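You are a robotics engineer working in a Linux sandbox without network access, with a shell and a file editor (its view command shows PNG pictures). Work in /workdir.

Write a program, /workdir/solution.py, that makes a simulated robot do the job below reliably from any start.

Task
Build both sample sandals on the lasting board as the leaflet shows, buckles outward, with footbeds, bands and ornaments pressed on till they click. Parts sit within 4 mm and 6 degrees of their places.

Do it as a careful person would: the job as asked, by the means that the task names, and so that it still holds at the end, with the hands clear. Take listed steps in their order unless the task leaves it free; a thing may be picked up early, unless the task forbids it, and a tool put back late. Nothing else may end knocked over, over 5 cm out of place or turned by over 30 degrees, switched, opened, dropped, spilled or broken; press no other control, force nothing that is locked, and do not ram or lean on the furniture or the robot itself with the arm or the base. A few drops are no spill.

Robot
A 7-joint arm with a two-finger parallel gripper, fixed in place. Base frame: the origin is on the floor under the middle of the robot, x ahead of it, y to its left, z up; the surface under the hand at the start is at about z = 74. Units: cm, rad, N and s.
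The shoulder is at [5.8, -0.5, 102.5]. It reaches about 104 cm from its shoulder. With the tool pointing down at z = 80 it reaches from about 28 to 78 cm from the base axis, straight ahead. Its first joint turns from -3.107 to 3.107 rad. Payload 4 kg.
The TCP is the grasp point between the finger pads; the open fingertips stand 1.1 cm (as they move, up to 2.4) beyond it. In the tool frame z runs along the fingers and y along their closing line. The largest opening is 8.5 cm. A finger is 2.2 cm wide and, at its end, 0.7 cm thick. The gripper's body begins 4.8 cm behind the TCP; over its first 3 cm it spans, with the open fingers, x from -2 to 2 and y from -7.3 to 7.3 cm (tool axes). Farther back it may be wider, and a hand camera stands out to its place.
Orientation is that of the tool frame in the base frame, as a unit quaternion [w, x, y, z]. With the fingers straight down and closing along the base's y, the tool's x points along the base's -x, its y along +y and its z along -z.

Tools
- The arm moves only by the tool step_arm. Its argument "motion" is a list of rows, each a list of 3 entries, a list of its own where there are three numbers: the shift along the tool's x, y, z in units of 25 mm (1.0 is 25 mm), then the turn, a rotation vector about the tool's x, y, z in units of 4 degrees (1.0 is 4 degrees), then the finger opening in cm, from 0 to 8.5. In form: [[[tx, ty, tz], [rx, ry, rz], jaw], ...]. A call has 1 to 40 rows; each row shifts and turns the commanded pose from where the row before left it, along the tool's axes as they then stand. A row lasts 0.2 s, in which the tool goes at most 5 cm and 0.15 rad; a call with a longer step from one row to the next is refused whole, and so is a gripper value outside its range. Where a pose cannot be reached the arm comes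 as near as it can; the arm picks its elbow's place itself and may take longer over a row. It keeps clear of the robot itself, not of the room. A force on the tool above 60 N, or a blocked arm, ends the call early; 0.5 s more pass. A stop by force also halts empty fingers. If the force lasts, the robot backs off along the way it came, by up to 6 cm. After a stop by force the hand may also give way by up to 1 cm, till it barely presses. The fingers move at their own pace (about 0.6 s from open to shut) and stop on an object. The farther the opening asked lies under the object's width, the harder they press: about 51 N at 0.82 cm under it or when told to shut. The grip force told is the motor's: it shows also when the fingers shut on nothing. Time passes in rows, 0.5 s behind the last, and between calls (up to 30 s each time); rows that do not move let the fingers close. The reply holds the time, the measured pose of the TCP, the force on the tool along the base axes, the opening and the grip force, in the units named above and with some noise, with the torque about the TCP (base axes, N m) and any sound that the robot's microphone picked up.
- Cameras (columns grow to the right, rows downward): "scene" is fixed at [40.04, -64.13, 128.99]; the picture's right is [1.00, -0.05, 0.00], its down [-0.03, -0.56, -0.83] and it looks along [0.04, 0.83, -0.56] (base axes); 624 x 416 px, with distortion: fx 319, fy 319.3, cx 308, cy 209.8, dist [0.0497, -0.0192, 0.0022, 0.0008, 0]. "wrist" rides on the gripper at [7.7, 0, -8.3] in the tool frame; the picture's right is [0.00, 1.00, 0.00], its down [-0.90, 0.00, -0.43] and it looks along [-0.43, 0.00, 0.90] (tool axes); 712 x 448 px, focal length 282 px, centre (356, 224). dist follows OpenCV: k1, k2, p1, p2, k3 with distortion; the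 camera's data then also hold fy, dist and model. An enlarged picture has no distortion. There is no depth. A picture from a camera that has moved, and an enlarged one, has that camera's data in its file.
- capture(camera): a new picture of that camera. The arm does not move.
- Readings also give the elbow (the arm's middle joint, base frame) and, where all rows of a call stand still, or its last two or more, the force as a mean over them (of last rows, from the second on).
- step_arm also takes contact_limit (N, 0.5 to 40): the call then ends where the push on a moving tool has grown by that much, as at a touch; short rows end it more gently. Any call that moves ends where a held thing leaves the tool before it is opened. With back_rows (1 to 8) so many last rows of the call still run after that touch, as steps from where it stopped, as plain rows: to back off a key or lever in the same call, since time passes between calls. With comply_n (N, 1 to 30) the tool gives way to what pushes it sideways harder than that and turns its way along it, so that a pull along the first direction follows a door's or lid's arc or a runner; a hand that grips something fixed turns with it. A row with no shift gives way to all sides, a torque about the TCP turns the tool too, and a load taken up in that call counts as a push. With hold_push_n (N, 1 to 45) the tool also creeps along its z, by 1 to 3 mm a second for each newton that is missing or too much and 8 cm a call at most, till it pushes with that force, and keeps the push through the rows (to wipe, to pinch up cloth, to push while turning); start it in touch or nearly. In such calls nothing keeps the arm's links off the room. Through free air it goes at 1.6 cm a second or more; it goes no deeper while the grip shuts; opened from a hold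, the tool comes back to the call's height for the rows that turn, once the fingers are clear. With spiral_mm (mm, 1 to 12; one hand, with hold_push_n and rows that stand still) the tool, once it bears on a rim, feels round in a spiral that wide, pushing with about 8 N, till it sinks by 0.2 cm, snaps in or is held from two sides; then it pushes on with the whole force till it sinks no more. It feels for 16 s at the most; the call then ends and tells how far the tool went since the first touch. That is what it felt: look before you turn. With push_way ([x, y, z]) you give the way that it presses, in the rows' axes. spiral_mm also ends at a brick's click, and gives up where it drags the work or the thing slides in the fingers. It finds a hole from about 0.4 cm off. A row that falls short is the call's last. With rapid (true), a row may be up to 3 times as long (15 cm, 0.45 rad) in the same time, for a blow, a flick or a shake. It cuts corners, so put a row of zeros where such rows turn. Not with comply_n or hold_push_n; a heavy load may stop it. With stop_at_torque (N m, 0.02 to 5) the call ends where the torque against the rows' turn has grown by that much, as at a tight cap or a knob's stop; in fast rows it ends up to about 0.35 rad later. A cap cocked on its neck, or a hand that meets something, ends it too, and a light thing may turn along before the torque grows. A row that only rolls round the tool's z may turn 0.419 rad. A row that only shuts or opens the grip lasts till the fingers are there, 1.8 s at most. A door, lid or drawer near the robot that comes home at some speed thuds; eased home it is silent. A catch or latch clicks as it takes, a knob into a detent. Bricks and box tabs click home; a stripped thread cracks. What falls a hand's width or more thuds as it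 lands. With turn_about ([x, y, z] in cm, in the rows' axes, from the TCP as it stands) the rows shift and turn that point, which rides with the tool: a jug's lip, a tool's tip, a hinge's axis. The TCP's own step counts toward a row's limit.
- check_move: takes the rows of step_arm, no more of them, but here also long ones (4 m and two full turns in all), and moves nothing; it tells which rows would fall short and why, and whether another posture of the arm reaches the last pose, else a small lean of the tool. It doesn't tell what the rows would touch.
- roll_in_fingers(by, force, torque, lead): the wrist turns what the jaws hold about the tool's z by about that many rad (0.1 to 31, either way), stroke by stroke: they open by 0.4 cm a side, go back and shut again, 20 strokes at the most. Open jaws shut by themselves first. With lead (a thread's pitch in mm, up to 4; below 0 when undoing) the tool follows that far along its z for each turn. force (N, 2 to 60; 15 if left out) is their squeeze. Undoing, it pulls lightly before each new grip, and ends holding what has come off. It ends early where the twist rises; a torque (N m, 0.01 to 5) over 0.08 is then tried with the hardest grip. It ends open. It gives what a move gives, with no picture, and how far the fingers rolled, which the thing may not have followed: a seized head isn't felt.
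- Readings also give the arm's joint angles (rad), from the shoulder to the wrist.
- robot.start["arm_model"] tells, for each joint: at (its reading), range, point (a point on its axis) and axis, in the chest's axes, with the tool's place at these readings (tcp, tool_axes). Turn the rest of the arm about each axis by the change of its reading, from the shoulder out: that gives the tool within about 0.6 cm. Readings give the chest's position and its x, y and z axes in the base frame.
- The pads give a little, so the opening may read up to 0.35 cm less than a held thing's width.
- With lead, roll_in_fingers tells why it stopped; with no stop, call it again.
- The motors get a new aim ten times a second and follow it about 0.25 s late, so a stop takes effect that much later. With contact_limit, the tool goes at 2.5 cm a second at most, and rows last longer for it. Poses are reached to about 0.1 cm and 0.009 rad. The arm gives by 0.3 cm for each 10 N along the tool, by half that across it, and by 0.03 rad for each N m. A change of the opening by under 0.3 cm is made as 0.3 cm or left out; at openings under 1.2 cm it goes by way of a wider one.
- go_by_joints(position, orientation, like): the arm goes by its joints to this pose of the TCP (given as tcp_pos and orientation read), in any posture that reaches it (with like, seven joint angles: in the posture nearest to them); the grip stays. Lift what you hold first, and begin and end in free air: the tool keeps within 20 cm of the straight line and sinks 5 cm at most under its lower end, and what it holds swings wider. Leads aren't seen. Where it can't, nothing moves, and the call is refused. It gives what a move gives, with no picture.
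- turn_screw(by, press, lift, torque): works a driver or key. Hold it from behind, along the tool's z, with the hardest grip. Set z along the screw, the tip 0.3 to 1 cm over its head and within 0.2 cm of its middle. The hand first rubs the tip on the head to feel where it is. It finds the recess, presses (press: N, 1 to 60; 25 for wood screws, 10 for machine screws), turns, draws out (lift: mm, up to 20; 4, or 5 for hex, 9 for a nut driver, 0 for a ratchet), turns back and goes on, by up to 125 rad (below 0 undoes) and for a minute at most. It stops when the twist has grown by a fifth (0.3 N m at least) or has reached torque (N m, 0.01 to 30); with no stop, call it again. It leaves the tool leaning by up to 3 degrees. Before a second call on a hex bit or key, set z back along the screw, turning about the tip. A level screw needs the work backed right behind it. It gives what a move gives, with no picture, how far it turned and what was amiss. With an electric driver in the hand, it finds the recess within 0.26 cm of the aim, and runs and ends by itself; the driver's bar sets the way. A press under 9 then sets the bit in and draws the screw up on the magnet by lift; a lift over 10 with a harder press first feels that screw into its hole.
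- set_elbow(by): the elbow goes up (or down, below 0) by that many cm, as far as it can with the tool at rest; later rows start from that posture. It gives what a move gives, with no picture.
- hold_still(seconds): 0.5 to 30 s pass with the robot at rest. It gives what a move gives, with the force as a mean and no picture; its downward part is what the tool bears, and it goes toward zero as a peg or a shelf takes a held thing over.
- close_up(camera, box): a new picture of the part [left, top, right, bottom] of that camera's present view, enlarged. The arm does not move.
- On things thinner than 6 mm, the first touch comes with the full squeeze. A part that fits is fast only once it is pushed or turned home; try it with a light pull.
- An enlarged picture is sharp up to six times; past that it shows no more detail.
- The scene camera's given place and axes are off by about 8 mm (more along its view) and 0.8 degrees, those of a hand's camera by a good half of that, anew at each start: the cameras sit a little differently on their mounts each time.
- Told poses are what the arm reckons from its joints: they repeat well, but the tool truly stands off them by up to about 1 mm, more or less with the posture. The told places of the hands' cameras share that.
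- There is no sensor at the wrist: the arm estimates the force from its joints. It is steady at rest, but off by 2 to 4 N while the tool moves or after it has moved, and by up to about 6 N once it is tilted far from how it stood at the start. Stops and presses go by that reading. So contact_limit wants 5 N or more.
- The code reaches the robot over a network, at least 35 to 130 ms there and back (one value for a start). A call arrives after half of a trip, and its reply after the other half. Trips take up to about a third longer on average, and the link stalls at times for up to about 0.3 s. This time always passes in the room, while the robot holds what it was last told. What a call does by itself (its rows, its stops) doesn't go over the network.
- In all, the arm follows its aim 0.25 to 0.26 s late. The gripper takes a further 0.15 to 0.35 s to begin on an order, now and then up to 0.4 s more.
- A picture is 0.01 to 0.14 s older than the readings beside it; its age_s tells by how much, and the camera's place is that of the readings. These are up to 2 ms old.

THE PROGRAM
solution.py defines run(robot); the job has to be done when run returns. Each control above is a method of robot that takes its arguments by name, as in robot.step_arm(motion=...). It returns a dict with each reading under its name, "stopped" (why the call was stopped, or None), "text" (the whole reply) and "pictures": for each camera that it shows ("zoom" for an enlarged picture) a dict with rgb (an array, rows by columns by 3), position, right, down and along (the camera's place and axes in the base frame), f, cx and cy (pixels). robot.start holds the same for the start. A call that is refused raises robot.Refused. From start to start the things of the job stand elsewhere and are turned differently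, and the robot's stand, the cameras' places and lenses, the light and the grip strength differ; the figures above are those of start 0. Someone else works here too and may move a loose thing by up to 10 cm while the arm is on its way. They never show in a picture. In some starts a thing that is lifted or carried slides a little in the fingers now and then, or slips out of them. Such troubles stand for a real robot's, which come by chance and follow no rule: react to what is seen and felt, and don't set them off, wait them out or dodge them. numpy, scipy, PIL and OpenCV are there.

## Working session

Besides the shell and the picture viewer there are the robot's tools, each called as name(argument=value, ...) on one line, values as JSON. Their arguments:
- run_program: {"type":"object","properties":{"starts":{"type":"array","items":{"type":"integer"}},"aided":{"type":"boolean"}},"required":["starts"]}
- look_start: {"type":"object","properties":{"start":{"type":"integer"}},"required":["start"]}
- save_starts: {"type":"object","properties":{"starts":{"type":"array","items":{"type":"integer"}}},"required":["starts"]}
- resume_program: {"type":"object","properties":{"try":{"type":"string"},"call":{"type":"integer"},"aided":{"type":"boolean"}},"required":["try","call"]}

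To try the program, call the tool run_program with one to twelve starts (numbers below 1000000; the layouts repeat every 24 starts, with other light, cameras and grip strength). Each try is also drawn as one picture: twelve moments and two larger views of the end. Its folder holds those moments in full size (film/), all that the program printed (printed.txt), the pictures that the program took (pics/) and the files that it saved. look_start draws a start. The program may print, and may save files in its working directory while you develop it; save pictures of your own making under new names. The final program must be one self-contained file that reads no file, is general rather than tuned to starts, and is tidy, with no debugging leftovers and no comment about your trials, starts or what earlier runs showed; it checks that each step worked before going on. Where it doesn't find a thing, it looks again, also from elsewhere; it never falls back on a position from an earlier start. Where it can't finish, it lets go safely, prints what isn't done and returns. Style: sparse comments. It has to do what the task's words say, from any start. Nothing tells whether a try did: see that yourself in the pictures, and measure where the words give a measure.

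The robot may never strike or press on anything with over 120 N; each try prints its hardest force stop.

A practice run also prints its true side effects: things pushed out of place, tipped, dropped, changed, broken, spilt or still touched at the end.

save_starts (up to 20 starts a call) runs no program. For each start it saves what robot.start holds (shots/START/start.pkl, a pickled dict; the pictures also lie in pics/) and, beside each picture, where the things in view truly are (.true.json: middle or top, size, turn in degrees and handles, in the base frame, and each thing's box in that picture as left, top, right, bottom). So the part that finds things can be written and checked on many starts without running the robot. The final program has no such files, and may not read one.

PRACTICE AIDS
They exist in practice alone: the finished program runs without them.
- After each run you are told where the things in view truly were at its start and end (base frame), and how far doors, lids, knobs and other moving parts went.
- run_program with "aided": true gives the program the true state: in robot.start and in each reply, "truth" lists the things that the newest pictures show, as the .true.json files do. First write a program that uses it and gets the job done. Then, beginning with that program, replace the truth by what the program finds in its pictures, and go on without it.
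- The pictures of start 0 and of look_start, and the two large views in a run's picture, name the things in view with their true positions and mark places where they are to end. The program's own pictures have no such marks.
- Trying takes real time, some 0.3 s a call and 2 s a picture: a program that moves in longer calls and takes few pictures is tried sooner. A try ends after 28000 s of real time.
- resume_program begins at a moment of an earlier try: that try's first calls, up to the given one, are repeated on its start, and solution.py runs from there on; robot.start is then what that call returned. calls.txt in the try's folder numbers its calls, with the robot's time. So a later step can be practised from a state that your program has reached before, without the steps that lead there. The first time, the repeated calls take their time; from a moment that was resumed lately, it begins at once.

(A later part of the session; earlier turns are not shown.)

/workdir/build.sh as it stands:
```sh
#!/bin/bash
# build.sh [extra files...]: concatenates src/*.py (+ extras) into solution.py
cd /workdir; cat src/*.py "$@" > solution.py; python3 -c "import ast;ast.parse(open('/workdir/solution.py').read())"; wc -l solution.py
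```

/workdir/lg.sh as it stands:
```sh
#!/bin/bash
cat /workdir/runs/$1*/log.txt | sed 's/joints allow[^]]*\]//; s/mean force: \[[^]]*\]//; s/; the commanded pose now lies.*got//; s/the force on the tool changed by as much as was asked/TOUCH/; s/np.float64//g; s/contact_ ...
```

```bash
cd /workdir; ./build.sh tmp/dbg.py; cat stats.py; cat dev.py; nproc
```

```text
1985 solution.py
import sys,glob,re,collections
for run in sorted(glob.glob(f'/workdir/runs/{sys.argv[1]}*')):
    part=None; seq=collections.OrderedDict()
    for l in open(run+'/log.txt'):
        l=l.split('] ',1)[-1]
        m=re.match(r'advance (\w+) (\w+)',l)
        if m: part=m[1][0]+m[2][:3]; seq.setdefault(part,'')
        if part is None: continue
        for k,c in (('drag','D'),('pick','p'),('put down','d'),('touched','t'),('guided','g'),('felt','F'),('pressed','P'),('unclicked','U'),('TROUBLE','!'),('miss','.')):
            if l.startswith(k): seq[part]+=c+('w' if k=='pick' and 'width 0.9' in l else '')
    chk=[(l.split('check ')[1].split(' [')[0],[float(x) for x in re.findall(r'-?\d+\.\d+',l.split('[')[2])]) for l in open(run+'/log.txt') if '] check ' in l]
    w=max([(round((v[0]**2+v[1]**2+v[2]**2)**.5,2),n) for n,v in chk],default=''); lo=min([(v[6],n) for n,v in chk],default='')
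    print(run.split('start')[1],' '.join(f'{k}:{v}' for k,v in seq.items() if not re.fullmatch(r'(D|pd)?ptg?P?\.',v)),'|',w,lo)
import json,glob,os,sys,pickle,time,numpy as np,cv2
for f in sorted(glob.glob('/workdir/src/*.py')): exec(compile(open(f).read(),f,'exec'))
np.set_printoptions(precision=3,suppress=True,linewidth=160)
def save(ims,cols=2,sc=1,f='/workdir/tmp/a.png'):
    ims=[cv2.resize(np.ascontiguousarray(i if i.ndim==3 else np.dstack([i]*3)).astype('uint8'),None,fx=sc,fy=sc,interpolation=cv2.INTER_AREA) for i in ims]
    h=max(i.shape[0] for i in ims); w=max(i.shape[1] for i in ims); M=np.zeros(((len(ims)+cols-1)//cols*h,cols*w,3),'uint8')
    for k,i in enumerate(ims): M[k//cols*h:k//cols*h+i.shape[0],k%cols*w:k%cols*w+i.shape[1]]=i
    cv2.imwrite(f,np.ascontiguousarray(M[:,:,::-1]))
def overlay(v,items,k=1):
    im=cv2.resize(np.ascontiguousarray((255*(np.clip(v.rgb,0,255)/255.)**.75).astype('uint8')),None,fx=k,fy=k,interpolation=cv2.INTER_CUBIC)
    for it in items:
        shape,T=it[:2]
        try: e=Edges(v,shape,T,.1,it[2] if len(it)>2 else ())
        except Trouble: continue
        t,w=e.found(np.zeros(len(e.index)),1.5); hit=(np.abs(t)<max(1.2,.04*e.scale))&(w>.03)
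        for p,h in zip(e.pixels,hit): cv2.circle(im,tuple(np.round((p*k-.5)*16).astype(int)),16,(0,255,0) if h else (255,0,255),-1,cv2.LINE_AA,4)
    return im
from dev_kin import CAM
def loadview(run,n,E=np.eye(4),gap=8.5):
    f=[x for x in glob.glob(f'/workdir/runs/{run}*/pics/{n:03d}_*.png') if 'scene' not in x][0]
    c=json.load(open(f[:-3]+'json')); c['rgb']=cv2.imread(f)[:,:,::-1]
    return View(c,told_camera(c)@inv(CAM),CAM,E,gap)
def rdir(run): return sorted(glob.glob(f'/workdir/runs/{run}*'),key=len)[0]
def state(run):
    d=pickle.load(open(rdir(run)+'/state.pkl','rb')); V=[]
    for x in d['views']:
        v=View.__new__(View); v.__dict__.update(x); v.rgb=v.rgb.astype('float32'); V.append(v)
    d['views']=V; return d
class Fake:
    class Refused(Exception): pass
    def __init__(s,n): s.start=pickle.load(open(f'/workdir/shots/{n%24}/start.pkl','rb'))
def bench_of(run,cls=None):
    d=state(run); n=int(rdir(run).split('start')[1].split('_')[0]); b=(cls or Bench)(Fake(n))
    for k in 'board leaflet table edge lasts camera'.split(): setattr(b,k,d[k])
    b.eyes.correction=d['correction']; b.eyes.mount=d['mount'] if 'mount' in d else d['mounts'][0]; b.arm.joints=d['joints']
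    for p,T,dn in zip(b.parts,d['poses'],d['done']): p.pose=T; p.done=dn
    b.views=d['views']; b.n=n
    if b.lasts and np.shape(b.lasts[0])!=(4,4): b.map_table(b.views[1:4])
    return b
def truth(n):
    T={}
    for c in ['scene','wrist']:
        for t in json.load(open(f'/workdir/shots/{n%24}/pics/000_{c}.true.json'))['things']: T[(t['name'],tuple(t['centre']))]=t
    return list(T.values())
def check(b):
    out=[]
    for p in b.parts:
        if p.pose is None: out.append(p.name+' LOST'); continue
        c=apply(p.pose,(p.points.min(0)+p.points.max(0))/2)
        ts=[t for t in truth(b.n) if (p.name==t['name'] if p.kind in THICKNESS else p.kind in t['name'])]
        if not ts: out.append(p.name+' ?'); continue
        t=min(ts,key=lambda t:np.linalg.norm(c-t['centre'])); per=360 if p.kind in THICKNESS else 180 if p.kind in BANDS else 45 if p.kind=='flower' else 1e-3
        dy=(np.degrees(heading(p.pose[:,1]))-t['yaw']+per/2)%per-per/2; e=c-t['centre']
        out.append(f"{p.side:+d}{p.kind[:3]}({e[0]:.1f},{e[1]:.1f},{dy:.0f})")
    return ' '.join(out)
def log(*a): pass
def show(T): return ''
def tw(T): return ''
def checkpoint(*a): pass
def from_ck(run,call,cls):
    b=bench_of(run,cls); d=pickle.loads(pickle.load(open(rdir(run)+'/cks.pkl','rb'))[call])
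    for k in 'board leaflet table edge lasts camera'.split(): setattr(b,k,d[k])
    b.eyes.correction=d['correction']; b.eyes.mount=d['mount'] if 'mount' in d else d['mounts'][0]; b.arm.joints=d['joints']; b.arm.aim=b.arm.tool=d['aim']
    for p,T,dn in zip(b.parts,d['poses'],d['done']): p.pose=T; p.done=dn
    b.V={v.call:v for v in b.views}
    return b
def roomimg(b,mid,half=30,part=None,k=3):
    room=b.room(part); a=cells(np.array(mid)-half); n=int(2*half/CELL); H=room.heights[a[1]:a[1]+n,a[0]:a[0]+n]
    P=np.c_[(grid(np.arange(n),np.arange(n))[:,::-1]+a)*CELL-EXTENT,np.full(n*n,TABLE+.1)]
    im=np.dstack([np.clip((H-TABLE)*25+30,0,255)]*3); im[(room.to_leaflet(P)<=0).reshape(n,n)]=(200,100,0)
    return cv2.resize(im[::-1].astype('uint8'),None,fx=k,fy=k,interpolation=cv2.INTER_NEAREST)
2
```

run_program(starts=[17,18,21,46,24,25,26,27,28,29,30,32])

```text
start 17: the program ran to its end; ended at 994 s after 513 calls; force stops 0; side effects: none; picture: runs/027_start17/film.png
truly, at the start (base frame, cm): left outsole middle [71.3, 5.5, 75.1], turned 91.0 degrees; left midsole middle [70.2, 50.5, 74.5], turned 92.0 degrees; right outsole middle [72.5, 40.3, 75.1], turned -90.0 degrees; right midsole middle [67.9, -5.0, 74.5], turned 85.0 degrees; left footbed middle [66.1, -23.2, 74.5], turned 18.0 degrees; toe band middle [51.7, -1.5, 75.0], turned -148.0 degrees; flower ornament middle [50.1, 31.5, 74.5], turned 119.0 degrees; buckle band middle [35.0, 51.0, 75.0], turned 61.0 degrees; instep band middle [53.8, -22.6, 75.1], turned 60.0 degrees; concho ornament middle [57.0, 5.3, 74.5], turned -144.0 degrees; right footbed middle [64.3, 65.5, 74.5], turned 101.0 degrees; toe band middle [55.7, 42.4, 75.0], turned -175.0 degrees; flower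 ornament middle [50.9, 24.4, 74.5], turned 106.0 degrees; buckle band middle [42.1, -3.8, 75.0], turned -23.0 degrees; instep band middle [36.4, 66.9, 75.1], turned 23.0 degrees; concho ornament middle [51.8, 52.3, 74.5], turned 140.0 degrees
truly, at the end (base frame, cm): left outsole middle [67.2, 17.8, 76.7], turned 90.0 degrees; left midsole middle [67.2, 17.8, 76.9], turned 89.0 degrees; right outsole middle [67.1, 28.4, 76.7], turned 90.0 degrees; right midsole middle [67.1, 28.4, 76.9], turned 90.0 degrees; left footbed middle [67.2, 17.8, 78.0], turned 90.0 degrees; toe band middle [60.5, 18.1, 79.8], turned 89.0 degrees; flower ornament middle [60.5, 18.1, 81.8], turned 89.0 degrees; buckle band middle [64.4, 17.7, 80.1], turned 90.0 degrees; instep band middle [68.3, 17.7, 80.8], turned -90.0 degrees; concho ornament middle [68.3, 17.7, 83.8], turned -161.0 degrees; right footbed middle [67.1, 28.4, 78.0], turned 90.0 degrees; toe band middle [60.5, 28.1, 79.8], turned 90.0 degrees; flower ornament middle [60.5, 28.1, 81.8], turned 90.0 degrees; buckle band middle [64.3, 28.5, 80.1], turned 90.0 degrees; instep band middle [68.3, 28.5, 80.8], turned -90.0 degrees; concho ornament middle [68.3, 28.5, 83.8], turned 101.0 degrees
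left outsole: it is not where it was
right instep band: the arm stopped in row 5: the held thing left the tool; the commanded pose is now the measured one
Both sandals are built.

start 18: the program ran to its end; ended at 1012 s after 514 calls; force stops 0; side effects: none; picture: runs/027_start18/film.png
truly, at the start (base frame, cm): left outsole middle [73.9, 10.7, 75.1], turned 95.0 degrees; left midsole middle [72.8, 55.7, 74.5], turned 91.0 degrees; right outsole middle [73.6, 46.5, 75.1], turned 90.0 degrees; right midsole middle [72.8, 0.4, 74.5], turned 87.0 degrees; left footbed middle [71.5, -21.6, 74.5], turned -45.0 degrees; toe band middle [55.5, 16.6, 76.0], turned 90.0 degrees; flower ornament middle [54.8, 29.2, 74.5], turned 0.0 degrees; buckle band middle [41.6, 60.1, 75.0], turned -43.0 degrees; instep band middle [48.8, 1.8, 75.1], turned 68.0 degrees; concho ornament middle [57.4, -14.7, 74.5], turned -124.0 degrees; right footbed middle [64.3, 69.7, 74.5], turned -72.0 degrees; toe band middle [56.8, 56.4, 75.0], turned 117.0 degrees; flower ornament middle [55.0, 25.0, 74.5], turned 92.0 degrees; buckle band middle [69.9, -7.8, 75.0], turned -172.0 degrees; instep band middle [56.8, 47.8, 75.1], turned -3.0 degrees; concho ornament middle [55.6, 42.4, 74.5], turned -176.0 degrees
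truly, at the end (base frame, cm): left outsole middle [72.2, 22.7, 76.7], turned 90.0 degrees; left midsole middle [72.1, 22.7, 76.9], turned 90.0 degrees; right outsole middle [72.1, 33.2, 76.7], turned 90.0 degrees; right midsole middle [72.1, 33.3, 76.9], turned 90.0 degrees; left footbed middle [72.2, 22.7, 78.0], turned 90.0 degrees; toe band middle [65.5, 22.9, 79.8], turned 90.0 degrees; flower ornament middle [65.5, 22.9, 81.8], turned 0.0 degrees; buckle band middle [69.4, 22.6, 80.1], turned 90.0 degrees; instep band middle [73.4, 22.6, 80.8], turned 90.0 degrees; concho ornament middle [73.4, 22.6, 83.8], turned -89.0 degrees; right footbed middle [72.1, 33.2, 78.0], turned 90.0 degrees; toe band middle [65.4, 33.0, 79.8], turned 91.0 degrees; flower ornament middle [65.4, 33.0, 81.8], turned 90.0 degrees; buckle band middle [69.3, 33.4, 80.1], turned 91.0 degrees; instep band middle [73.3, 33.4, 80.8], turned 91.0 degrees; concho ornament middle [73.3, 33.4, 83.8], turned 124.0 degrees
right outsole: it is not where it was
Both sandals are built.

start 21: the program ran to its end; ended at 720 s after 335 calls; force stops 0; side effects: none; picture: runs/027_start21/film.png
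truly, at the start (base frame, cm): left outsole middle [73.8, -0.4, 75.1], turned 93.0 degrees; left midsole middle [71.8, 50.1, 74.5], turned 90.0 degrees; right outsole middle [73.0, 35.5, 75.1], turned 88.0 degrees; right midsole middle [72.1, -10.4, 74.5], turned 90.0 degrees; left footbed middle [80.5, -27.3, 74.5], turned -107.0 degrees; toe band middle [57.9, 1.8, 75.0], turned -70.0 degrees; flower ornament middle [55.3, 22.6, 74.5], turned 79.0 degrees; buckle band middle [48.4, 57.9, 75.0], turned 124.0 degrees; instep band middle [58.6, -25.4, 75.1], turned 119.0 degrees; concho ornament middle [55.4, 8.9, 74.5], turned 77.0 degrees; right footbed middle [73.2, 61.8, 74.5], turned -96.0 degrees; toe band middle [57.2, 37.4, 75.0], turned 69.0 degrees; flower ornament middle [55.7, 15.7, 74.5], turned 118.0 degrees; buckle band middle [52.9, -8.1, 75.0], turned -156.0 degrees; instep band middle [47.9, 48.8, 75.1], turned -50.0 degrees; concho ornament middle [55.5, 30.1, 74.5], turned 86.0 degrees
truly, at the end (base frame, cm): left outsole middle [72.2, 12.8, 76.7], turned 90.0 degrees; left midsole middle [72.2, 12.8, 76.9], turned 90.0 degrees; right outsole middle [72.1, 23.1, 76.7], turned 90.0 degrees; right midsole middle [61.5, 36.3, 74.5], turned -93.0 degrees; left footbed middle [72.2, 12.8, 78.0], turned 90.0 degrees; toe band middle [57.9, 1.8, 75.0], turned -70.0 degrees; flower ornament middle [55.3, 22.6, 74.5], turned 79.0 degrees; buckle band middle [48.4, 57.9, 75.0], turned 124.0 degrees; instep band middle [58.6, -25.4, 75.1], turned 119.0 degrees; concho ornament middle [55.4, 8.9, 74.5], turned 77.0 degrees; right footbed middle [61.5, 36.3, 75.5], turned -93.0 degrees; toe band middle [58.5, 31.0, 75.0], turned 135.0 degrees; flower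 ornament middle [55.7, 15.7, 74.5], turned 118.0 degrees; buckle band middle [52.9, -8.1, 75.0], turned -156.0 degrees; instep band middle [47.9, 48.8, 75.1], turned -50.0 degrees; concho ornament middle [55.5, 30.1, 74.5], turned 85.0 degrees
left midsole: it has slid in the fingers
right footbed: the fingers came down on something
right footbed: the fingers came down on something
right footbed: its base is not where it was
right footbed: it is not where it was
right footbed: it is not where it was
right footbed: it is not where it was
right footbed: it is not where it was
right footbed: it is not where it was
right footbed: it is not where it was
right footbed: it is not where it was
right footbed: it is not where it was
Stopped: the right footbed would not go on.
Not done: right footbed, left instep band, right instep band, left buckle band, right buckle band, left toe band, right toe band, left concho, right concho, left flower, right flower.

start 46: the program ran to its end; ended at 527 s after 300 calls; force stops 0; side effects: none; picture: runs/027_start46/film.png
truly, at the start (base frame, cm): left outsole middle [71.0, 14.6, 75.1], turned 94.0 degrees; left midsole middle [74.6, 60.9, 74.5], turned 83.0 degrees; right outsole middle [68.5, 49.9, 75.1], turned 87.0 degrees; right midsole middle [66.9, 4.3, 74.5], turned 87.0 degrees; left footbed middle [73.2, -13.2, 74.5], turned 24.0 degrees; toe band middle [48.9, 6.8, 75.0], turned -119.0 degrees; flower ornament middle [51.3, 15.6, 74.5], turned -14.0 degrees; buckle band middle [51.5, 65.1, 75.0], turned -74.0 degrees; instep band middle [53.9, -15.1, 75.1], turned 146.0 degrees; concho ornament middle [51.4, 22.1, 74.5], turned 92.0 degrees; right footbed middle [61.6, 74.8, 74.5], turned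 92.0 degrees; toe band middle [34.5, 66.8, 75.0], turned 39.0 degrees; flower ornament middle [50.3, 26.6, 74.5], turned 70.0 degrees; buckle band middle [53.7, -6.5, 75.0], turned 12.0 degrees; instep band middle [52.2, 48.8, 75.1], turned 105.0 degrees; concho ornament middle [50.4, 57.3, 74.5], turned 17.0 degrees
truly, at the end (base frame, cm): left outsole middle [67.0, 27.9, 76.7], turned 90.0 degrees; left midsole middle [67.0, 27.9, 76.9], turned 90.0 degrees; right outsole middle [67.1, 38.3, 76.7], turned 90.0 degrees; right midsole middle [67.1, 61.0, 74.5], turned 120.0 degrees; left footbed middle [67.0, 27.9, 78.0], turned 90.0 degrees; toe band middle [48.9, 6.8, 75.0], turned -119.0 degrees; flower ornament middle [51.3, 15.6, 74.5], turned -14.0 degrees; buckle band middle [51.5, 65.1, 75.0], turned -74.0 degrees; instep band middle [53.9, -15.1, 75.1], turned 146.0 degrees; concho ornament middle [51.4, 22.1, 74.5], turned 92.0 degrees; right footbed middle [67.1, 61.0, 75.5], turned 120.0 degrees; toe band middle [34.5, 66.8, 75.0], turned 39.0 degrees; flower ornament middle [50.3, 26.6, 74.5], turned 70.0 degrees; buckle band middle [53.7, -6.5, 75.0], turned 12.0 degrees; instep band middle [52.2, 48.8, 75.1], turned 105.0 degrees; concho ornament middle [50.4, 57.3, 74.5], turned 17.0 degrees
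right footbed: its base is not where it was
right footbed: it is not where it was
right footbed: it is not where it was
right footbed: it is not where it was
right footbed: its base is not where it was
right footbed: it is not where it was
right footbed: it is not where it was
right footbed: it is not where it was
right footbed: it is not where it was
right footbed: it is not where it was
right footbed: it is not where it was
right footbed: it is not where it was
Stopped: the right footbed would not go on.
Not done: right footbed, left instep band, right instep band, left buckle band, right buckle band, left toe band, right toe band, left concho, right concho, left flower, right flower.

start 24: the program ran to its end; ended at 900 s after 471 calls; force stops 0; side effects: none; picture: runs/027_start24/film.png
truly, at the start (base frame, cm): left outsole middle [63.0, 10.5, 75.1], turned 92.0 degrees; left midsole middle [72.7, 58.9, 74.5], turned 88.0 degrees; right outsole middle [62.1, 45.8, 75.1], turned 93.0 degrees; right midsole middle [70.6, 0.4, 74.5], turned 90.0 degrees; left footbed middle [62.9, -18.4, 74.5], turned -37.0 degrees; toe band middle [47.1, 7.7, 75.0], turned 7.0 degrees; flower ornament middle [46.6, 44.9, 74.5], turned -92.0 degrees; buckle band middle [41.3, 54.1, 75.0], turned -56.0 degrees; instep band middle [36.6, 1.7, 75.1], turned 54.0 degrees; concho ornament middle [46.0, 15.3, 74.5], turned 112.0 degrees; right footbed middle [61.8, 74.9, 74.5], turned 46.0 degrees; toe band middle [43.9, 73.1, 75.0], turned 171.0 degrees; flower ornament middle [45.0, 28.5, 74.5], turned 168.0 degrees; buckle band middle [51.4, -0.9, 75.0], turned -91.0 degrees; instep band middle [46.4, 66.1, 75.1], turned 105.0 degrees; concho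 ornament middle [50.8, 53.7, 74.5], turned -17.0 degrees
truly, at the end (base frame, cm): left outsole middle [62.1, 22.8, 76.7], turned 90.0 degrees; left midsole middle [62.1, 22.9, 76.9], turned 90.0 degrees; right outsole middle [62.1, 33.3, 76.7], turned 89.0 degrees; right midsole middle [62.1, 33.3, 76.9], turned 89.0 degrees; left footbed middle [62.1, 22.8, 78.0], turned 90.0 degrees; toe band middle [55.5, 23.0, 79.8], turned 90.0 degrees; flower ornament middle [55.5, 23.0, 81.8], turned -90.0 degrees; buckle band middle [59.4, 22.7, 80.1], turned 90.0 degrees; instep band middle [63.3, 22.7, 80.8], turned 90.0 degrees; concho ornament middle [63.3, 22.7, 83.8], turned 156.0 degrees; right footbed middle [62.1, 33.3, 78.0], turned 89.0 degrees; toe band middle [55.5, 33.1, 79.8], turned 89.0 degrees; flower ornament middle [55.5, 33.1, 81.8], turned 134.0 degrees; buckle band middle [59.3, 33.4, 80.1], turned 89.0 degrees; instep band middle [63.3, 33.4, 80.8], turned 89.0 degrees; concho ornament middle [63.3, 33.4, 83.8], turned -48.0 degrees
Both sandals are built.

start 25: the program ran to its end; ended at 180 s after 54 calls; force stops 0; side effects: none; picture: runs/027_start25/film.png
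truly, at the start (base frame, cm): left outsole middle [68.3, -4.7, 75.1], turned 91.0 degrees; left midsole middle [70.6, 40.9, 74.5], turned -96.0 degrees; right outsole middle [70.0, 30.0, 75.1], turned 92.0 degrees; right midsole middle [66.8, -16.8, 74.5], turned 85.0 degrees; left footbed middle [71.2, -31.2, 74.5], turned 103.0 degrees; toe band middle [53.2, -3.9, 76.0], turned 121.0 degrees; flower ornament middle [39.5, 41.1, 74.5], turned -6.0 degrees; buckle band middle [51.2, 60.5, 75.0], turned -168.0 degrees; instep band middle [69.9, -38.0, 75.2], turned -172.0 degrees; concho ornament middle [41.5, -14.4, 74.5], turned 82.0 degrees; right footbed middle [75.6, 60.5, 74.5], turned 99.0 degrees; toe band middle [51.7, 45.7, 75.0], turned 84.0 degrees; flower ornament middle [50.0, 23.0, 74.5], turned 124.0 degrees; buckle band middle [48.5, -12.9, 75.0], turned -40.0 degrees; instep band middle [39.7, 52.0, 75.1], turned 145.0 degrees; concho ornament middle [53.6, 33.1, 74.5], turned 84.0 degrees
truly, at the end (base frame, cm): left outsole middle [68.3, -4.7, 75.1], turned 91.0 degrees; left midsole middle [70.6, 40.9, 74.5], turned -96.0 degrees; right outsole middle [70.0, 30.0, 75.1], turned 92.0 degrees; right midsole middle [66.8, -16.8, 74.5], turned 85.0 degrees; left footbed middle [71.2, -31.2, 74.5], turned 103.0 degrees; toe band middle [53.2, -3.9, 76.0], turned 121.0 degrees; flower ornament middle [39.5, 41.1, 74.5], turned -6.0 degrees; buckle band middle [51.2, 60.5, 75.0], turned -168.0 degrees; instep band middle [69.9, -38.0, 75.2], turned -172.0 degrees; concho ornament middle [41.5, -14.4, 74.5], turned 82.0 degrees; right footbed middle [75.6, 60.5, 74.5], turned 99.0 degrees; toe band middle [51.7, 45.7, 75.0], turned 84.0 degrees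; flower ornament middle [50.0, 23.0, 74.5], turned 124.0 degrees; buckle band middle [48.5, -12.9, 75.0], turned -40.0 degrees; instep band middle [39.7, 52.0, 75.1], turned 145.0 degrees; concho ornament middle [53.6, 33.1, 74.5], turned 84.0 degrees
Stopped: the lasting board was not seen well enough.
Not done: left outsole, right outsole, left midsole, right midsole, left footbed, right footbed, left instep band, right instep band, left buckle band, right buckle band, left toe band, right toe band, left concho, right concho, left flower, right flower.

start 26: the program ran to its end; ended at 1017 s after 524 calls; force stops 0; side effects: none; picture: runs/027_start26/film.png
truly, at the start (base frame, cm): left outsole middle [64.9, 4.9, 75.1], turned 85.0 degrees; left midsole middle [59.8, 53.3, 74.5], turned 82.0 degrees; right outsole middle [65.6, 40.5, 75.1], turned 90.0 degrees; right midsole middle [63.4, -7.0, 74.5], turned 88.0 degrees; left footbed middle [76.8, -23.1, 74.5], turned -119.0 degrees; toe band middle [45.2, 6.0, 76.0], turned 87.0 degrees; flower ornament middle [46.5, 23.7, 74.5], turned 94.0 degrees; buckle band middle [37.9, 61.7, 75.0], turned 141.0 degrees; instep band middle [50.9, -19.8, 75.1], turned -137.0 degrees; concho ornament middle [50.2, 6.6, 74.5], turned 87.0 degrees; right footbed middle [56.1, 67.1, 74.5], turned -105.0 degrees; toe band middle [42.3, 50.5, 75.0], turned -12.0 degrees; flower ornament middle [36.6, -3.9, 74.5], turned -28.0 degrees; buckle band middle [47.7, -9.2, 75.0], turned -74.0 degrees; instep band middle [28.7, 56.1, 75.1], turned 83.0 degrees; concho ornament middle [48.0, 39.7, 74.5], turned 18.0 degrees
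truly, at the end (base frame, cm): left outsole middle [62.1, 17.8, 76.7], turned 90.0 degrees; left midsole middle [62.1, 17.8, 76.9], turned 90.0 degrees; right outsole middle [62.0, 28.3, 76.7], turned 89.0 degrees; right midsole middle [62.0, 28.3, 76.9], turned 89.0 degrees; left footbed middle [62.1, 17.8, 78.0], turned 90.0 degrees; toe band middle [55.5, 18.0, 79.8], turned 90.0 degrees; flower ornament middle [55.5, 18.0, 81.8], turned 90.0 degrees; buckle band middle [59.3, 17.6, 80.1], turned 90.0 degrees; instep band middle [63.3, 17.6, 80.8], turned 90.0 degrees; concho ornament middle [63.3, 17.6, 83.8], turned 58.0 degrees; right footbed middle [62.0, 28.3, 78.0], turned 90.0 degrees; toe band middle [55.4, 28.1, 79.8], turned 89.0 degrees; flower ornament middle [55.4, 28.1, 81.8], turned 45.0 degrees; buckle band middle [59.2, 28.4, 80.1], turned 90.0 degrees; instep band middle [63.2, 28.4, 80.8], turned 90.0 degrees; concho ornament middle [63.2, 28.4, 83.8], turned 17.0 degrees
left midsole: the fingers missed it
left footbed: it cannot be put on as it is held
Both sandals are built.

start 27: the program ran to its end; ended at 811 s after 447 calls; force stops 0; side effects: none; picture: runs/027_start27/film.png
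truly, at the start (base frame, cm): left outsole middle [9.2, -60.5, 75.1], turned 2.0 degrees; left midsole middle [59.2, -60.8, 74.5], turned -16.0 degrees; right outsole middle [44.8, -59.2, 75.1], turned -1.0 degrees; right midsole middle [-0.5, -57.5, 74.5], turned -2.0 degrees; left footbed middle [-12.6, -67.2, 74.5], turned 16.0 degrees; toe band middle [12.3, -44.7, 76.0], turned -24.0 degrees; flower ornament middle [54.5, -32.8, 74.5], turned 2.0 degrees; buckle band middle [56.6, -42.5, 75.0], turned -51.0 degrees; instep band middle [-17.2, -43.3, 75.1], turned -145.0 degrees; concho ornament middle [18.8, -39.7, 74.5], turned 167.0 degrees; right footbed middle [74.2, -56.0, 74.5], turned 179.0 degrees; toe band middle [67.5, -37.4, 75.0], turned -104.0 degrees; flower ornament middle [2.0, -40.5, 74.5], turned 119.0 degrees; buckle band middle [-4.7, -41.4, 75.0], turned 1.0 degrees; instep band middle [76.3, -34.7, 75.1], turned -83.0 degrees; concho ornament middle [48.6, -39.5, 74.5], turned -33.0 degrees
truly, at the end (base frame, cm): left outsole middle [22.7, -57.1, 76.7], turned 0.0 degrees; left midsole middle [22.7, -57.2, 76.9], turned 0.0 degrees; right outsole middle [33.3, -57.1, 76.7], turned 0.0 degrees; right midsole middle [33.3, -57.1, 76.9], turned 0.0 degrees; left footbed middle [22.7, -57.1, 78.0], turned 0.0 degrees; toe band middle [22.9, -50.5, 79.8], turned 0.0 degrees; flower ornament middle [22.9, -50.5, 81.8], turned -90.0 degrees; buckle band middle [22.6, -54.3, 80.1], turned 0.0 degrees; instep band middle [22.6, -58.3, 80.8], turned 0.0 degrees; concho ornament middle [22.6, -58.3, 83.8], turned 127.0 degrees; right footbed middle [33.3, -57.1, 78.0], turned -1.0 degrees; toe band middle [33.2, -50.5, 79.8], turned -1.0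 degrees; flower ornament middle [33.2, -50.5, 81.8], turned -1.0 degrees; buckle band middle [33.5, -54.4, 80.1], turned -1.0 degrees; instep band middle [33.5, -58.3, 80.8], turned -1.0 degrees; concho ornament middle [33.5, -58.3, 83.8], turned -63.0 degrees
left midsole: the fingers did not come down on its top
Both sandals are built.

start 28: the program ran to its end; ended at 1442 s after 821 calls; force stops 0; side effects: none; picture: runs/027_start28/film.png
truly, at the start (base frame, cm): left outsole middle [67.7, 4.6, 75.1], turned 87.0 degrees; left midsole middle [70.2, 52.0, 74.5], turned 93.0 degrees; right outsole middle [69.4, 40.7, 75.1], turned 87.0 degrees; right midsole middle [70.3, -5.4, 74.5], turned 89.0 degrees; left footbed middle [68.4, -22.5, 74.5], turned 5.0 degrees; toe band middle [51.5, 7.9, 75.0], turned -32.0 degrees; flower ornament middle [50.3, 24.9, 74.5], turned -167.0 degrees; buckle band middle [37.2, 54.5, 75.0], turned -176.0 degrees; instep band middle [53.1, -11.7, 75.1], turned -24.0 degrees; concho ornament middle [54.5, 36.7, 74.5], turned -125.0 degrees; right footbed middle [74.4, 64.4, 74.5], turned 86.0 degrees; toe band middle [49.2, 52.9, 75.0], turned 139.0 degrees; flower ornament middle [51.8, 0.6, 74.5], turned 177.0 degrees; buckle band middle [57.1, -22.9, 75.0], turned 28.0 degrees; instep band middle [44.7, 62.7, 75.1], turned 64.0 degrees; concho ornament middle [49.5, 41.4, 74.5], turned 108.0 degrees
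truly, at the end (base frame, cm): left outsole middle [67.1, 17.7, 76.7], turned 90.0 degrees; left midsole middle [67.0, 17.7, 76.9], turned 90.0 degrees; right outsole middle [67.0, 28.2, 76.7], turned 90.0 degrees; right midsole middle [67.0, 28.1, 76.9], turned 90.0 degrees; left footbed middle [67.1, 17.7, 78.0], turned 90.0 degrees; toe band middle [60.5, 17.9, 79.8], turned 90.0 degrees; flower ornament middle [50.3, 24.9, 74.5], turned -167.0 degrees; buckle band middle [64.3, 17.5, 80.1], turned 90.0 degrees; instep band middle [68.3, 17.5, 80.8], turned 90.0 degrees; concho ornament middle [54.5, 36.7, 74.5], turned -125.0 degrees; right footbed middle [67.0, 28.2, 78.0], turned 90.0 degrees; toe band middle [52.2, 50.8, 75.8], turned 64.0 degrees; flower ornament middle [51.8, 0.6, 74.5], turned 177.0 degrees; buckle band middle [64.2, 28.3, 80.1], turned 89.0 degrees; instep band middle [68.2, 28.3, 80.8], turned 90.0 degrees; concho ornament middle [49.5, 41.4, 74.5], turned 108.0 degrees
left instep band: the arm stopped on its way: the held thing left the tool; the commanded pose is now the measured one
right toe band: the arm stopped on its way: the held thing left the tool; the commanded pose is now the measured one
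right toe band: it was not found
right toe band: it was not found
right toe band: it was not found
right toe band: it was not found
right toe band: it was not found
right toe band: it was not found
right toe band: it was not found
right toe band: it was not found
right toe band: it was not found
right toe band: it was not found
right toe band: it was not found
right toe band: it was not found
Stopped: the right toe band would not go on.
Not done: right toe band, left concho, right concho, left flower, right flower.

start 29: the program ran to its end; ended at 952 s after 491 calls; force stops 0; side effects: none; picture: runs/027_start29/film.png
truly, at the start (base frame, cm): left outsole middle [64.8, -4.5, 75.1], turned 82.0 degrees; left midsole middle [63.5, 41.5, 74.5], turned 90.0 degrees; right outsole middle [66.0, 31.8, 75.1], turned 89.0 degrees; right midsole middle [62.9, -16.1, 74.5], turned -90.0 degrees; left footbed middle [65.7, -30.1, 74.5], turned 95.0 degrees; toe band middle [46.3, -13.3, 75.0], turned 104.0 degrees; flower ornament middle [48.1, -1.9, 74.5], turned 136.0 degrees; buckle band middle [54.7, 53.4, 75.0], turned -21.0 degrees; instep band middle [47.5, -30.4, 75.1], turned -108.0 degrees; concho ornament middle [48.0, -20.5, 74.5], turned -28.0 degrees; right footbed middle [71.2, 56.0, 74.5], turned -120.0 degrees; toe band middle [46.6, 39.7, 75.0], turned -118.0 degrees; flower ornament middle [45.2, 7.1, 74.5], turned -138.0 degrees; buckle band middle [34.8, -14.2, 75.0], turned -153.0 degrees; instep band middle [28.0, 51.2, 75.1], turned -64.0 degrees; concho ornament middle [45.7, 30.6, 74.5], turned -9.0 degrees
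truly, at the end (base frame, cm): left outsole middle [62.2, 7.7, 76.7], turned 90.0 degrees; left midsole middle [62.1, 7.7, 76.9], turned 90.0 degrees; right outsole middle [62.1, 18.1, 76.7], turned 90.0 degrees; right midsole middle [62.1, 18.1, 76.9], turned 90.0 degrees; left footbed middle [62.2, 7.7, 78.0], turned 90.0 degrees; toe band middle [55.5, 7.9, 79.8], turned -90.0 degrees; flower ornament middle [55.5, 7.9, 81.8], turned 136.0 degrees; buckle band middle [59.4, 7.5, 80.1], turned 90.0 degrees; instep band middle [63.3, 7.6, 80.8], turned 90.0 degrees; concho ornament middle [63.3, 7.6, 83.8], turned 34.0 degrees; right footbed middle [62.1, 18.1, 78.0], turned 90.0 degrees; toe band middle [55.5, 17.9, 79.8], turned 90.0 degrees; flower ornament middle [55.5, 17.9, 81.8], turned -135.0 degrees; buckle band middle [59.4, 18.3, 80.1], turned 90.0 degrees; instep band middle [63.3, 18.3, 80.8], turned -90.0 degrees; concho ornament middle [63.3, 18.3, 83.8], turned -55.0 degrees
right footbed: the fingers missed it
right buckle band: the arm stopped in row 5: the held thing left the tool; the commanded pose is now the measured one
Both sandals are built.

start 30: the program ran to its end; ended at 848 s after 442 calls; force stops 0; side effects: none; picture: runs/027_start30/film.png
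truly, at the start (base frame, cm): left outsole middle [67.8, 1.4, 75.1], turned 92.0 degrees; left midsole middle [67.5, 46.5, 74.5], turned 89.0 degrees; right outsole middle [69.8, 36.4, 75.1], turned 91.0 degrees; right midsole middle [70.0, -10.1, 74.5], turned 88.0 degrees; left footbed middle [72.5, -20.6, 74.5], turned 91.0 degrees; toe band middle [52.1, -5.1, 75.0], turned 74.0 degrees; flower ornament middle [51.2, 48.6, 74.5], turned 73.0 degrees; buckle band middle [47.3, 60.9, 75.0], turned 55.0 degrees; instep band middle [61.3, -34.2, 75.1], turned -94.0 degrees; concho ornament middle [50.2, 26.1, 74.5], turned 56.0 degrees; right footbed middle [67.9, 64.4, 74.5], turned 177.0 degrees; toe band middle [43.3, 50.5, 75.0], turned -54.0 degrees; flower ornament middle [44.1, -7.2, 74.5], turned 155.0 degrees; buckle band middle [52.7, -27.1, 75.0], turned 10.0 degrees; instep band middle [53.0, 36.0, 75.1], turned -146.0 degrees; concho ornament middle [52.2, 53.8, 74.5], turned -102.0 degrees
truly, at the end (base frame, cm): left outsole middle [67.1, 12.9, 76.7], turned 90.0 degrees; left midsole middle [67.2, 12.9, 76.9], turned 90.0 degrees; right outsole middle [67.1, 23.2, 76.7], turned 90.0 degrees; right midsole middle [67.1, 23.2, 76.9], turned 90.0 degrees; left footbed middle [67.1, 12.9, 78.0], turned 90.0 degrees; toe band middle [60.5, 13.1, 79.8], turned -90.0 degrees; flower ornament middle [60.5, 13.1, 81.8], turned 45.0 degrees; buckle band middle [64.4, 12.7, 80.1], turned 90.0 degrees; instep band middle [68.3, 12.7, 80.8], turned 90.0 degrees; concho ornament middle [68.3, 12.7, 83.8], turned 17.0 degrees; right footbed middle [67.1, 23.2, 78.0], turned 90.0 degrees; toe band middle [60.5, 23.0, 79.8], turned 90.0 degrees; flower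 ornament middle [60.5, 23.0, 81.8], turned 180.0 degrees; buckle band middle [64.4, 23.4, 80.1], turned 90.0 degrees; instep band middle [68.3, 23.4, 80.8], turned 90.0 degrees; concho ornament middle [68.3, 23.4, 83.8], turned -101.0 degrees
left outsole: the fingers missed it
Both sandals are built.

start 32: the program ran to its end; ended at 1418 s after 800 calls; force stops 0; side effects: none; picture: runs/027_start32/film.png
truly, at the start (base frame, cm): left outsole middle [69.3, 4.9, 75.1], turned 88.0 degrees; left midsole middle [68.4, 50.0, 74.5], turned 92.0 degrees; right outsole middle [67.5, 40.1, 75.1], turned 92.0 degrees; right midsole middle [65.8, -5.7, 74.5], turned 93.0 degrees; left footbed middle [67.8, -15.7, 74.5], turned 90.0 degrees; toe band middle [52.1, 6.4, 75.0], turned 147.0 degrees; flower ornament middle [49.5, 24.1, 74.5], turned 9.0 degrees; buckle band middle [41.9, 60.0, 75.0], turned 6.0 degrees; instep band middle [68.6, -30.3, 75.1], turned 52.0 degrees; concho ornament middle [50.3, 14.0, 74.5], turned 77.0 degrees; right footbed middle [63.8, 63.4, 74.5], turned 85.0 degrees; toe band middle [46.6, 48.8, 75.0], turned 178.0 degrees; flower ornament middle [51.3, 30.4, 74.5], turned 89.0 degrees; buckle band middle [43.3, -4.2, 75.0], turned -135.0 degrees; instep band middle [35.1, 49.1, 75.1], turned -84.0 degrees; concho ornament middle [52.9, 46.9, 74.5], turned -62.0 degrees
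truly, at the end (base frame, cm): left outsole middle [67.2, 17.8, 76.7], turned 90.0 degrees; left midsole middle [67.2, 17.8, 76.9], turned 90.0 degrees; right outsole middle [67.1, 28.3, 76.7], turned 89.0 degrees; right midsole middle [67.1, 28.3, 76.9], turned 89.0 degrees; left footbed middle [67.2, 17.8, 78.0], turned 89.0 degrees; toe band middle [60.5, 18.1, 79.8], turned -91.0 degrees; flower ornament middle [49.5, 24.1, 74.5], turned 9.0 degrees; buckle band middle [64.4, 17.7, 80.1], turned 89.0 degrees; instep band middle [68.3, 17.6, 80.8], turned 90.0 degrees; concho ornament middle [53.8, 21.0, 75.2], turned -65.0 degrees; right footbed middle [67.1, 28.3, 78.0], turned 89.0 degrees; toe band middle [60.5, 28.2, 79.8], turned 89.0 degrees; flower ornament middle [51.3, 30.4, 74.5], turned 89.0 degrees; buckle band middle [64.4, 28.5, 80.1], turned 89.0 degrees; instep band middle [68.3, 28.4, 80.8], turned 89.0 degrees; concho ornament middle [52.9, 46.9, 74.5], turned -62.0 degrees
left toe band: the arm stopped in row 5: the held thing left the tool; the commanded pose is now the measured one
left concho: the arm stopped on its way: the held thing left the tool; the commanded pose is now the measured one
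left concho: it was not found
left concho: it was not found
left concho: it was not found
left concho: it was not found
left concho: it was not found
left concho: it was not found
left concho: it was not found
left concho: it was not found
left concho: it was not found
left concho: it was not found
left concho: it was not found
left concho: it was not found
left concho: it was not found
Stopped: the left concho would not go on.
Not done: left concho, right concho, left flower, right flower.
```

```bash
cd /workdir; python3 stats.py 027; cat sl.sh; grep -v "swing\|step_arm\|view" runs/027_start46/log.txt | head -90
```

```text
17 lout:p!pt. rins:p!pdptP. | (0.28, 'left buckle band') (0.78, 'left toe band')
18 rout:p!Dpt. lmid:DDpt. lins:pwdptgPUtg. rins:pdptgFP. | (0.24, 'right concho') (0.63, 'right concho')
21 lmid:p!pt. lfoo:DDptP. rfoo:DDp!Dp!ptPU!p!p!p!p!p!p!p!p! |  
24 rfoo:DDptP. rflo:ptgF. | (0.36, 'left concho') (0.69, 'left concho')
25  |  
26 lmid:p!pt. lfoo:DDp!DptP. rtoe:pdptgPU.. rflo:ptgF. | (0.16, 'right buckle band') (0.8, 'left toe band')
27 lmid:D!Dpt. rfoo:DDptP. rtoe:ptgPUtP. | (0.24, 'right toe band') (0.78, 'right buckle band')
28 rfoo:DptPU.. lins:pd!ptgPUtgFP. rins:pwdptgPUtgF. rtoe:pdp!!!!!!!!!!!!! |  
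29 rfoo:Dp!DptP. lins:pdptPU.. rbuc:pdp!ptP. | (0.29, 'right instep band') (0.74, 'right instep band')
30 lout:p!pt. lbuc:pwdptP. rbuc:pwdptP. | (0.24, 'right buckle band') (0.77, 'left buckle band')
32 rfoo:DDptPU.. rins:pwdptgPUtg. ltoe:p!pwdptgP. lcon:p!!!!!!!!!!!!!! |  
46 rfoo:DDptPU!p!p!p!p!p!p!p!p!p!p!p! |  
#!/bin/bash
# sl.sh RUN [from] [to]: short log
./lg.sh $1 | grep -v '^\[[0-9]*\]  s \|keys\|view \|swing' | awk -v a=${2:-0} -v b=${3:-99999} '{n=substr($1,2)+0; if(n>=a&&n<=b)print}' | cut -c1-170
[38] CHECKPOINT survey
[38] advance left outsole (70.81,14.67,74.00 y93.6 t0.0) direct 0.96 here 0.48 final 0.48
[38] pick [ 2.6  -0.18  2.19] width 5.59 lean 0.0
[41] sight (70.81,14.67,74.00 y93.6 t0.0) (70.85,14.63,74.00 y93.7 t0.0) 0.9
[45] hover [-0.3  7.5 -3.3]
[47] in hand 12 [0.10 -0.02 -0.17 | 0.1 0.1 0.3] 0.76
[47] base (67.04,33.08,74.00 y89.6 t0.0) [0.08 -0.07 0.03 | 0.0 -0.0 -0.0] 0.98
[52] touched [0.01 0.01 0.26]
[55] inspect [0.01 0.00 0.03 | 0.0 0.1 -0.0] 0.84
[55] miss 0.01 0.05 False
[55] CHECKPOINT left outsole
[55] advance right outsole (68.61,49.99,74.00 y86.8 t0.0) direct 2.83 here 1.23 final 0.66
[55] pick [2.   0.22 2.45] width 5.59 lean 35.0
[58] sight (68.61,49.99,74.00 y86.8 t0.0) (68.53,49.96,74.00 y86.8 t0.0) 0.87
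[62] hover [ 2.1  7.5 -2.5]
[64] in hand 0 [0.05 -0.05 -0.15 | 0.1 0.3 -0.2] 0.88
[64] base (67.12,33.00,74.03 y89.6 t0.0) [-0.04 0.10 -0.02 | 0.0 0.0 0.0] 0.96
[68] touched [0.   0.03 0.25]
[71] inspect [0.01 0.01 0.00 | -0.0 -0.1 -0.2] 0.72
[71] inspect [0.01 0.12 0.04 | 0.0 0.1 0.1] 0.85
[71] miss 0.14 0.05 False
[71] CHECKPOINT right outsole
[71] advance left midsole (74.53,60.93,74.00 y82.8 t0.0) direct inf here inf final 0.13
[71] drag (67.19,61.63,77.69 y-44.8 t150.0) [-4.5 -7.8  0. ]
[74] sight (74.53,60.93,74.00 y82.8 t0.0) (74.63,60.92,74.00 y82.8 t0.0) 0.98
[84] CHECKPOINT left midsole
[84] advance left midsole (69.98,55.58,74.00 y98.8 t0.0) direct 2.21 here 0.99 final 0.13
[84] pick [-5.52  0.01  2.04] width 7.42 lean 28.0
[87] sight (69.98,55.58,74.00 y98.8 t0.0) (70.01,55.51,74.00 y98.8 t0.0) 0.99
[91] hover [ 1.9 -7.5 -4.1]
[93] in hand 0 [0.07 -0.04 -0.03 | -0.1 0.0 0.0] 1.0
[93] base (67.09,33.11,74.01 y89.6 t0.0) [-0.02 -0.10 0.04 | -0.0 0.0 0.1] 0.82
[97] touched [-0.05  0.09 -0.11]
[100] inspect [-0.04 0.08 -0.01 | 0.0 0.1 -0.0] 0.88
[100] miss 0.09 0.02 False
[100] CHECKPOINT left midsole
[100] advance right midsole (67.00,4.24,74.00 y86.7 t0.0) direct 0.55 here 0.13 final 0.31
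[100] pick [2.58 0.2  2.39] width 5.59 lean 14.0
[103] sight (67.00,4.24,74.00 y86.7 t0.0) (66.96,4.33,74.00 y86.6 t0.0) 1.0
[107] hover [ 1.4  7.5 -4.3]
[109] in hand 0 [-0.00 -0.03 -0.04 | 0.0 0.4 -0.1] 0.92
[109] base (67.06,33.01,74.05 y89.7 t0.0) [-0.01 0.11 -0.05 | 0.0 0.0 -0.2] 0.99
[114] touched [ 0.08 -0.01  1.22]
[118] guided [0.02 0.02 0.03]
[121] inspect [-0.03 -0.02 0.01 | -0.0 -0.1 -0.0] 0.93
[121] miss 0.04 0.03 False
[121] CHECKPOINT right midsole
[121] advance left footbed (73.26,-13.21,74.00 y23.7 t0.0) direct 0.33 here 0.13 final 0.17
[121] pick [ 2.59 -0.19  2.31] width 5.59 lean 7.0
[124] sight (73.26,-13.21,74.00 y23.7 t0.0) (73.23,-12.99,74.00 y23.6 t0.0) 0.86
[128] hover [ 0.7 -7.5 -3.5]
[130] in hand 0 [0.12 -0.01 -0.07 | 0.0 0.4 0.1] 0.97
[130] base (66.99,27.99,76.42 y89.5 t0.3) [-0.07 -0.03 0.00 | -0.0 -0.0 0.1] 0.96
[134] touched [0.08 0.01 0.19]
[139] pressed [ 0.1  -0.02  0.06] 29.0
[142] inspect [0.06 0.01 0.02 | -0.0 0.1 -0.0] 0.97
[142] miss 0.06 0.04 True
[142] CHECKPOINT left footbed
[142] advance right footbed (61.67,74.97,74.00 y91.5 t0.0) direct inf here inf final 0.31
[142] drag (54.24,74.43,77.67 y-32.9 t147.0) [ 3.8 -3.2  0. ]
[145] sight (61.67,74.97,74.00 y91.5 t0.0) (61.52,74.77,74.00 y91.6 t0.0) 1.0
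[155] CHECKPOINT right footbed
[155] advance right footbed (64.54,74.03,74.00 y110.4 t0.0) direct inf here inf final 0.31
[155] drag (63.94,73.27,77.52 y-38.3 t135.0) [  2.4 -13.8   0. ]
[159] sight (64.54,74.03,74.00 y110.4 t0.0) (64.52,74.03,74.01 y110.4 t0.0) 0.86
[170] CHECKPOINT right footbed
[170] advance right footbed (66.99,61.19,74.00 y119.9 t0.0) direct 1.82 here 0.91 final 0.31
[170] pick [-5.31 -0.    2.  ] width 7.42 lean 21.0
[173] sight (66.99,61.19,74.00 y119.9 t0.0) (67.01,61.11,74.01 y119.8 t0.0) 0.92
[177] hover [ 1.   7.5 -3.4]
[179] in hand 0 [0.02 0.02 -0.12 | 0.1 -0.0 0.2] 0.95
[179] base (67.07,38.42,76.46 y89.7 t0.1) [0.10 -0.04 0.03 | 0.0 -0.0 0.1] 0.85
[183] touched [-0.02  0.02  0.14]
[189] pressed [ 0.11  0.04 -0.53] 27.0
[190] in hand 4 [0.10 0.01 -0.64 | -0.1 1.1 1.1] 0.93
[190] unclicked 0.3 0.45
[191] hover [ 0.7  7.5 -3.4]
[193] in hand 0 [0.02 0.00 -0.01 | 0.1 -0.2 0.0] 0.94
[193] base (67.17,38.37,76.49 y89.7 t0.1) [0.07 -0.38 -0.02 | -0.0 0.0 -0.3] 0.42
[193] TROUBLE its base is not where it was
[194] CHECKPOINT right footbed
[201] advance right footbed (67.53,61.39,74.00 y118.8 t0.0) direct 2.1 here 0.99 final 0.31
[201] pick [-5.31 -0.    2.  ] width 7.42 lean 21.0
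[204] sight (67.53,61.39,74.00 y118.8 t0.0) (67.12,60.80,74.00 y119.2 t0.0) 0.45
[204] sight (67.53,61.39,74.00 y118.8 t0.0) (67.10,60.78,74.00 y119.2 t0.0) 0.45
[206] sight (67.53,61.39,74.00 y118.8 t0.0) (67.57,61.26,74.00 y119.0 t0.0) 0.46
[206] sight (67.53,61.39,74.00 y118.8 t0.0) (67.57,61.27,74.00 y119.0 t0.0) 0.46
[206] TROUBLE it is not where it was
[206] CHECKPOINT right footbed
[209] advance right footbed (66.97,61.09,74.00 y119.1 t0.0) direct 1.82 here 0.9 final 0.31
```

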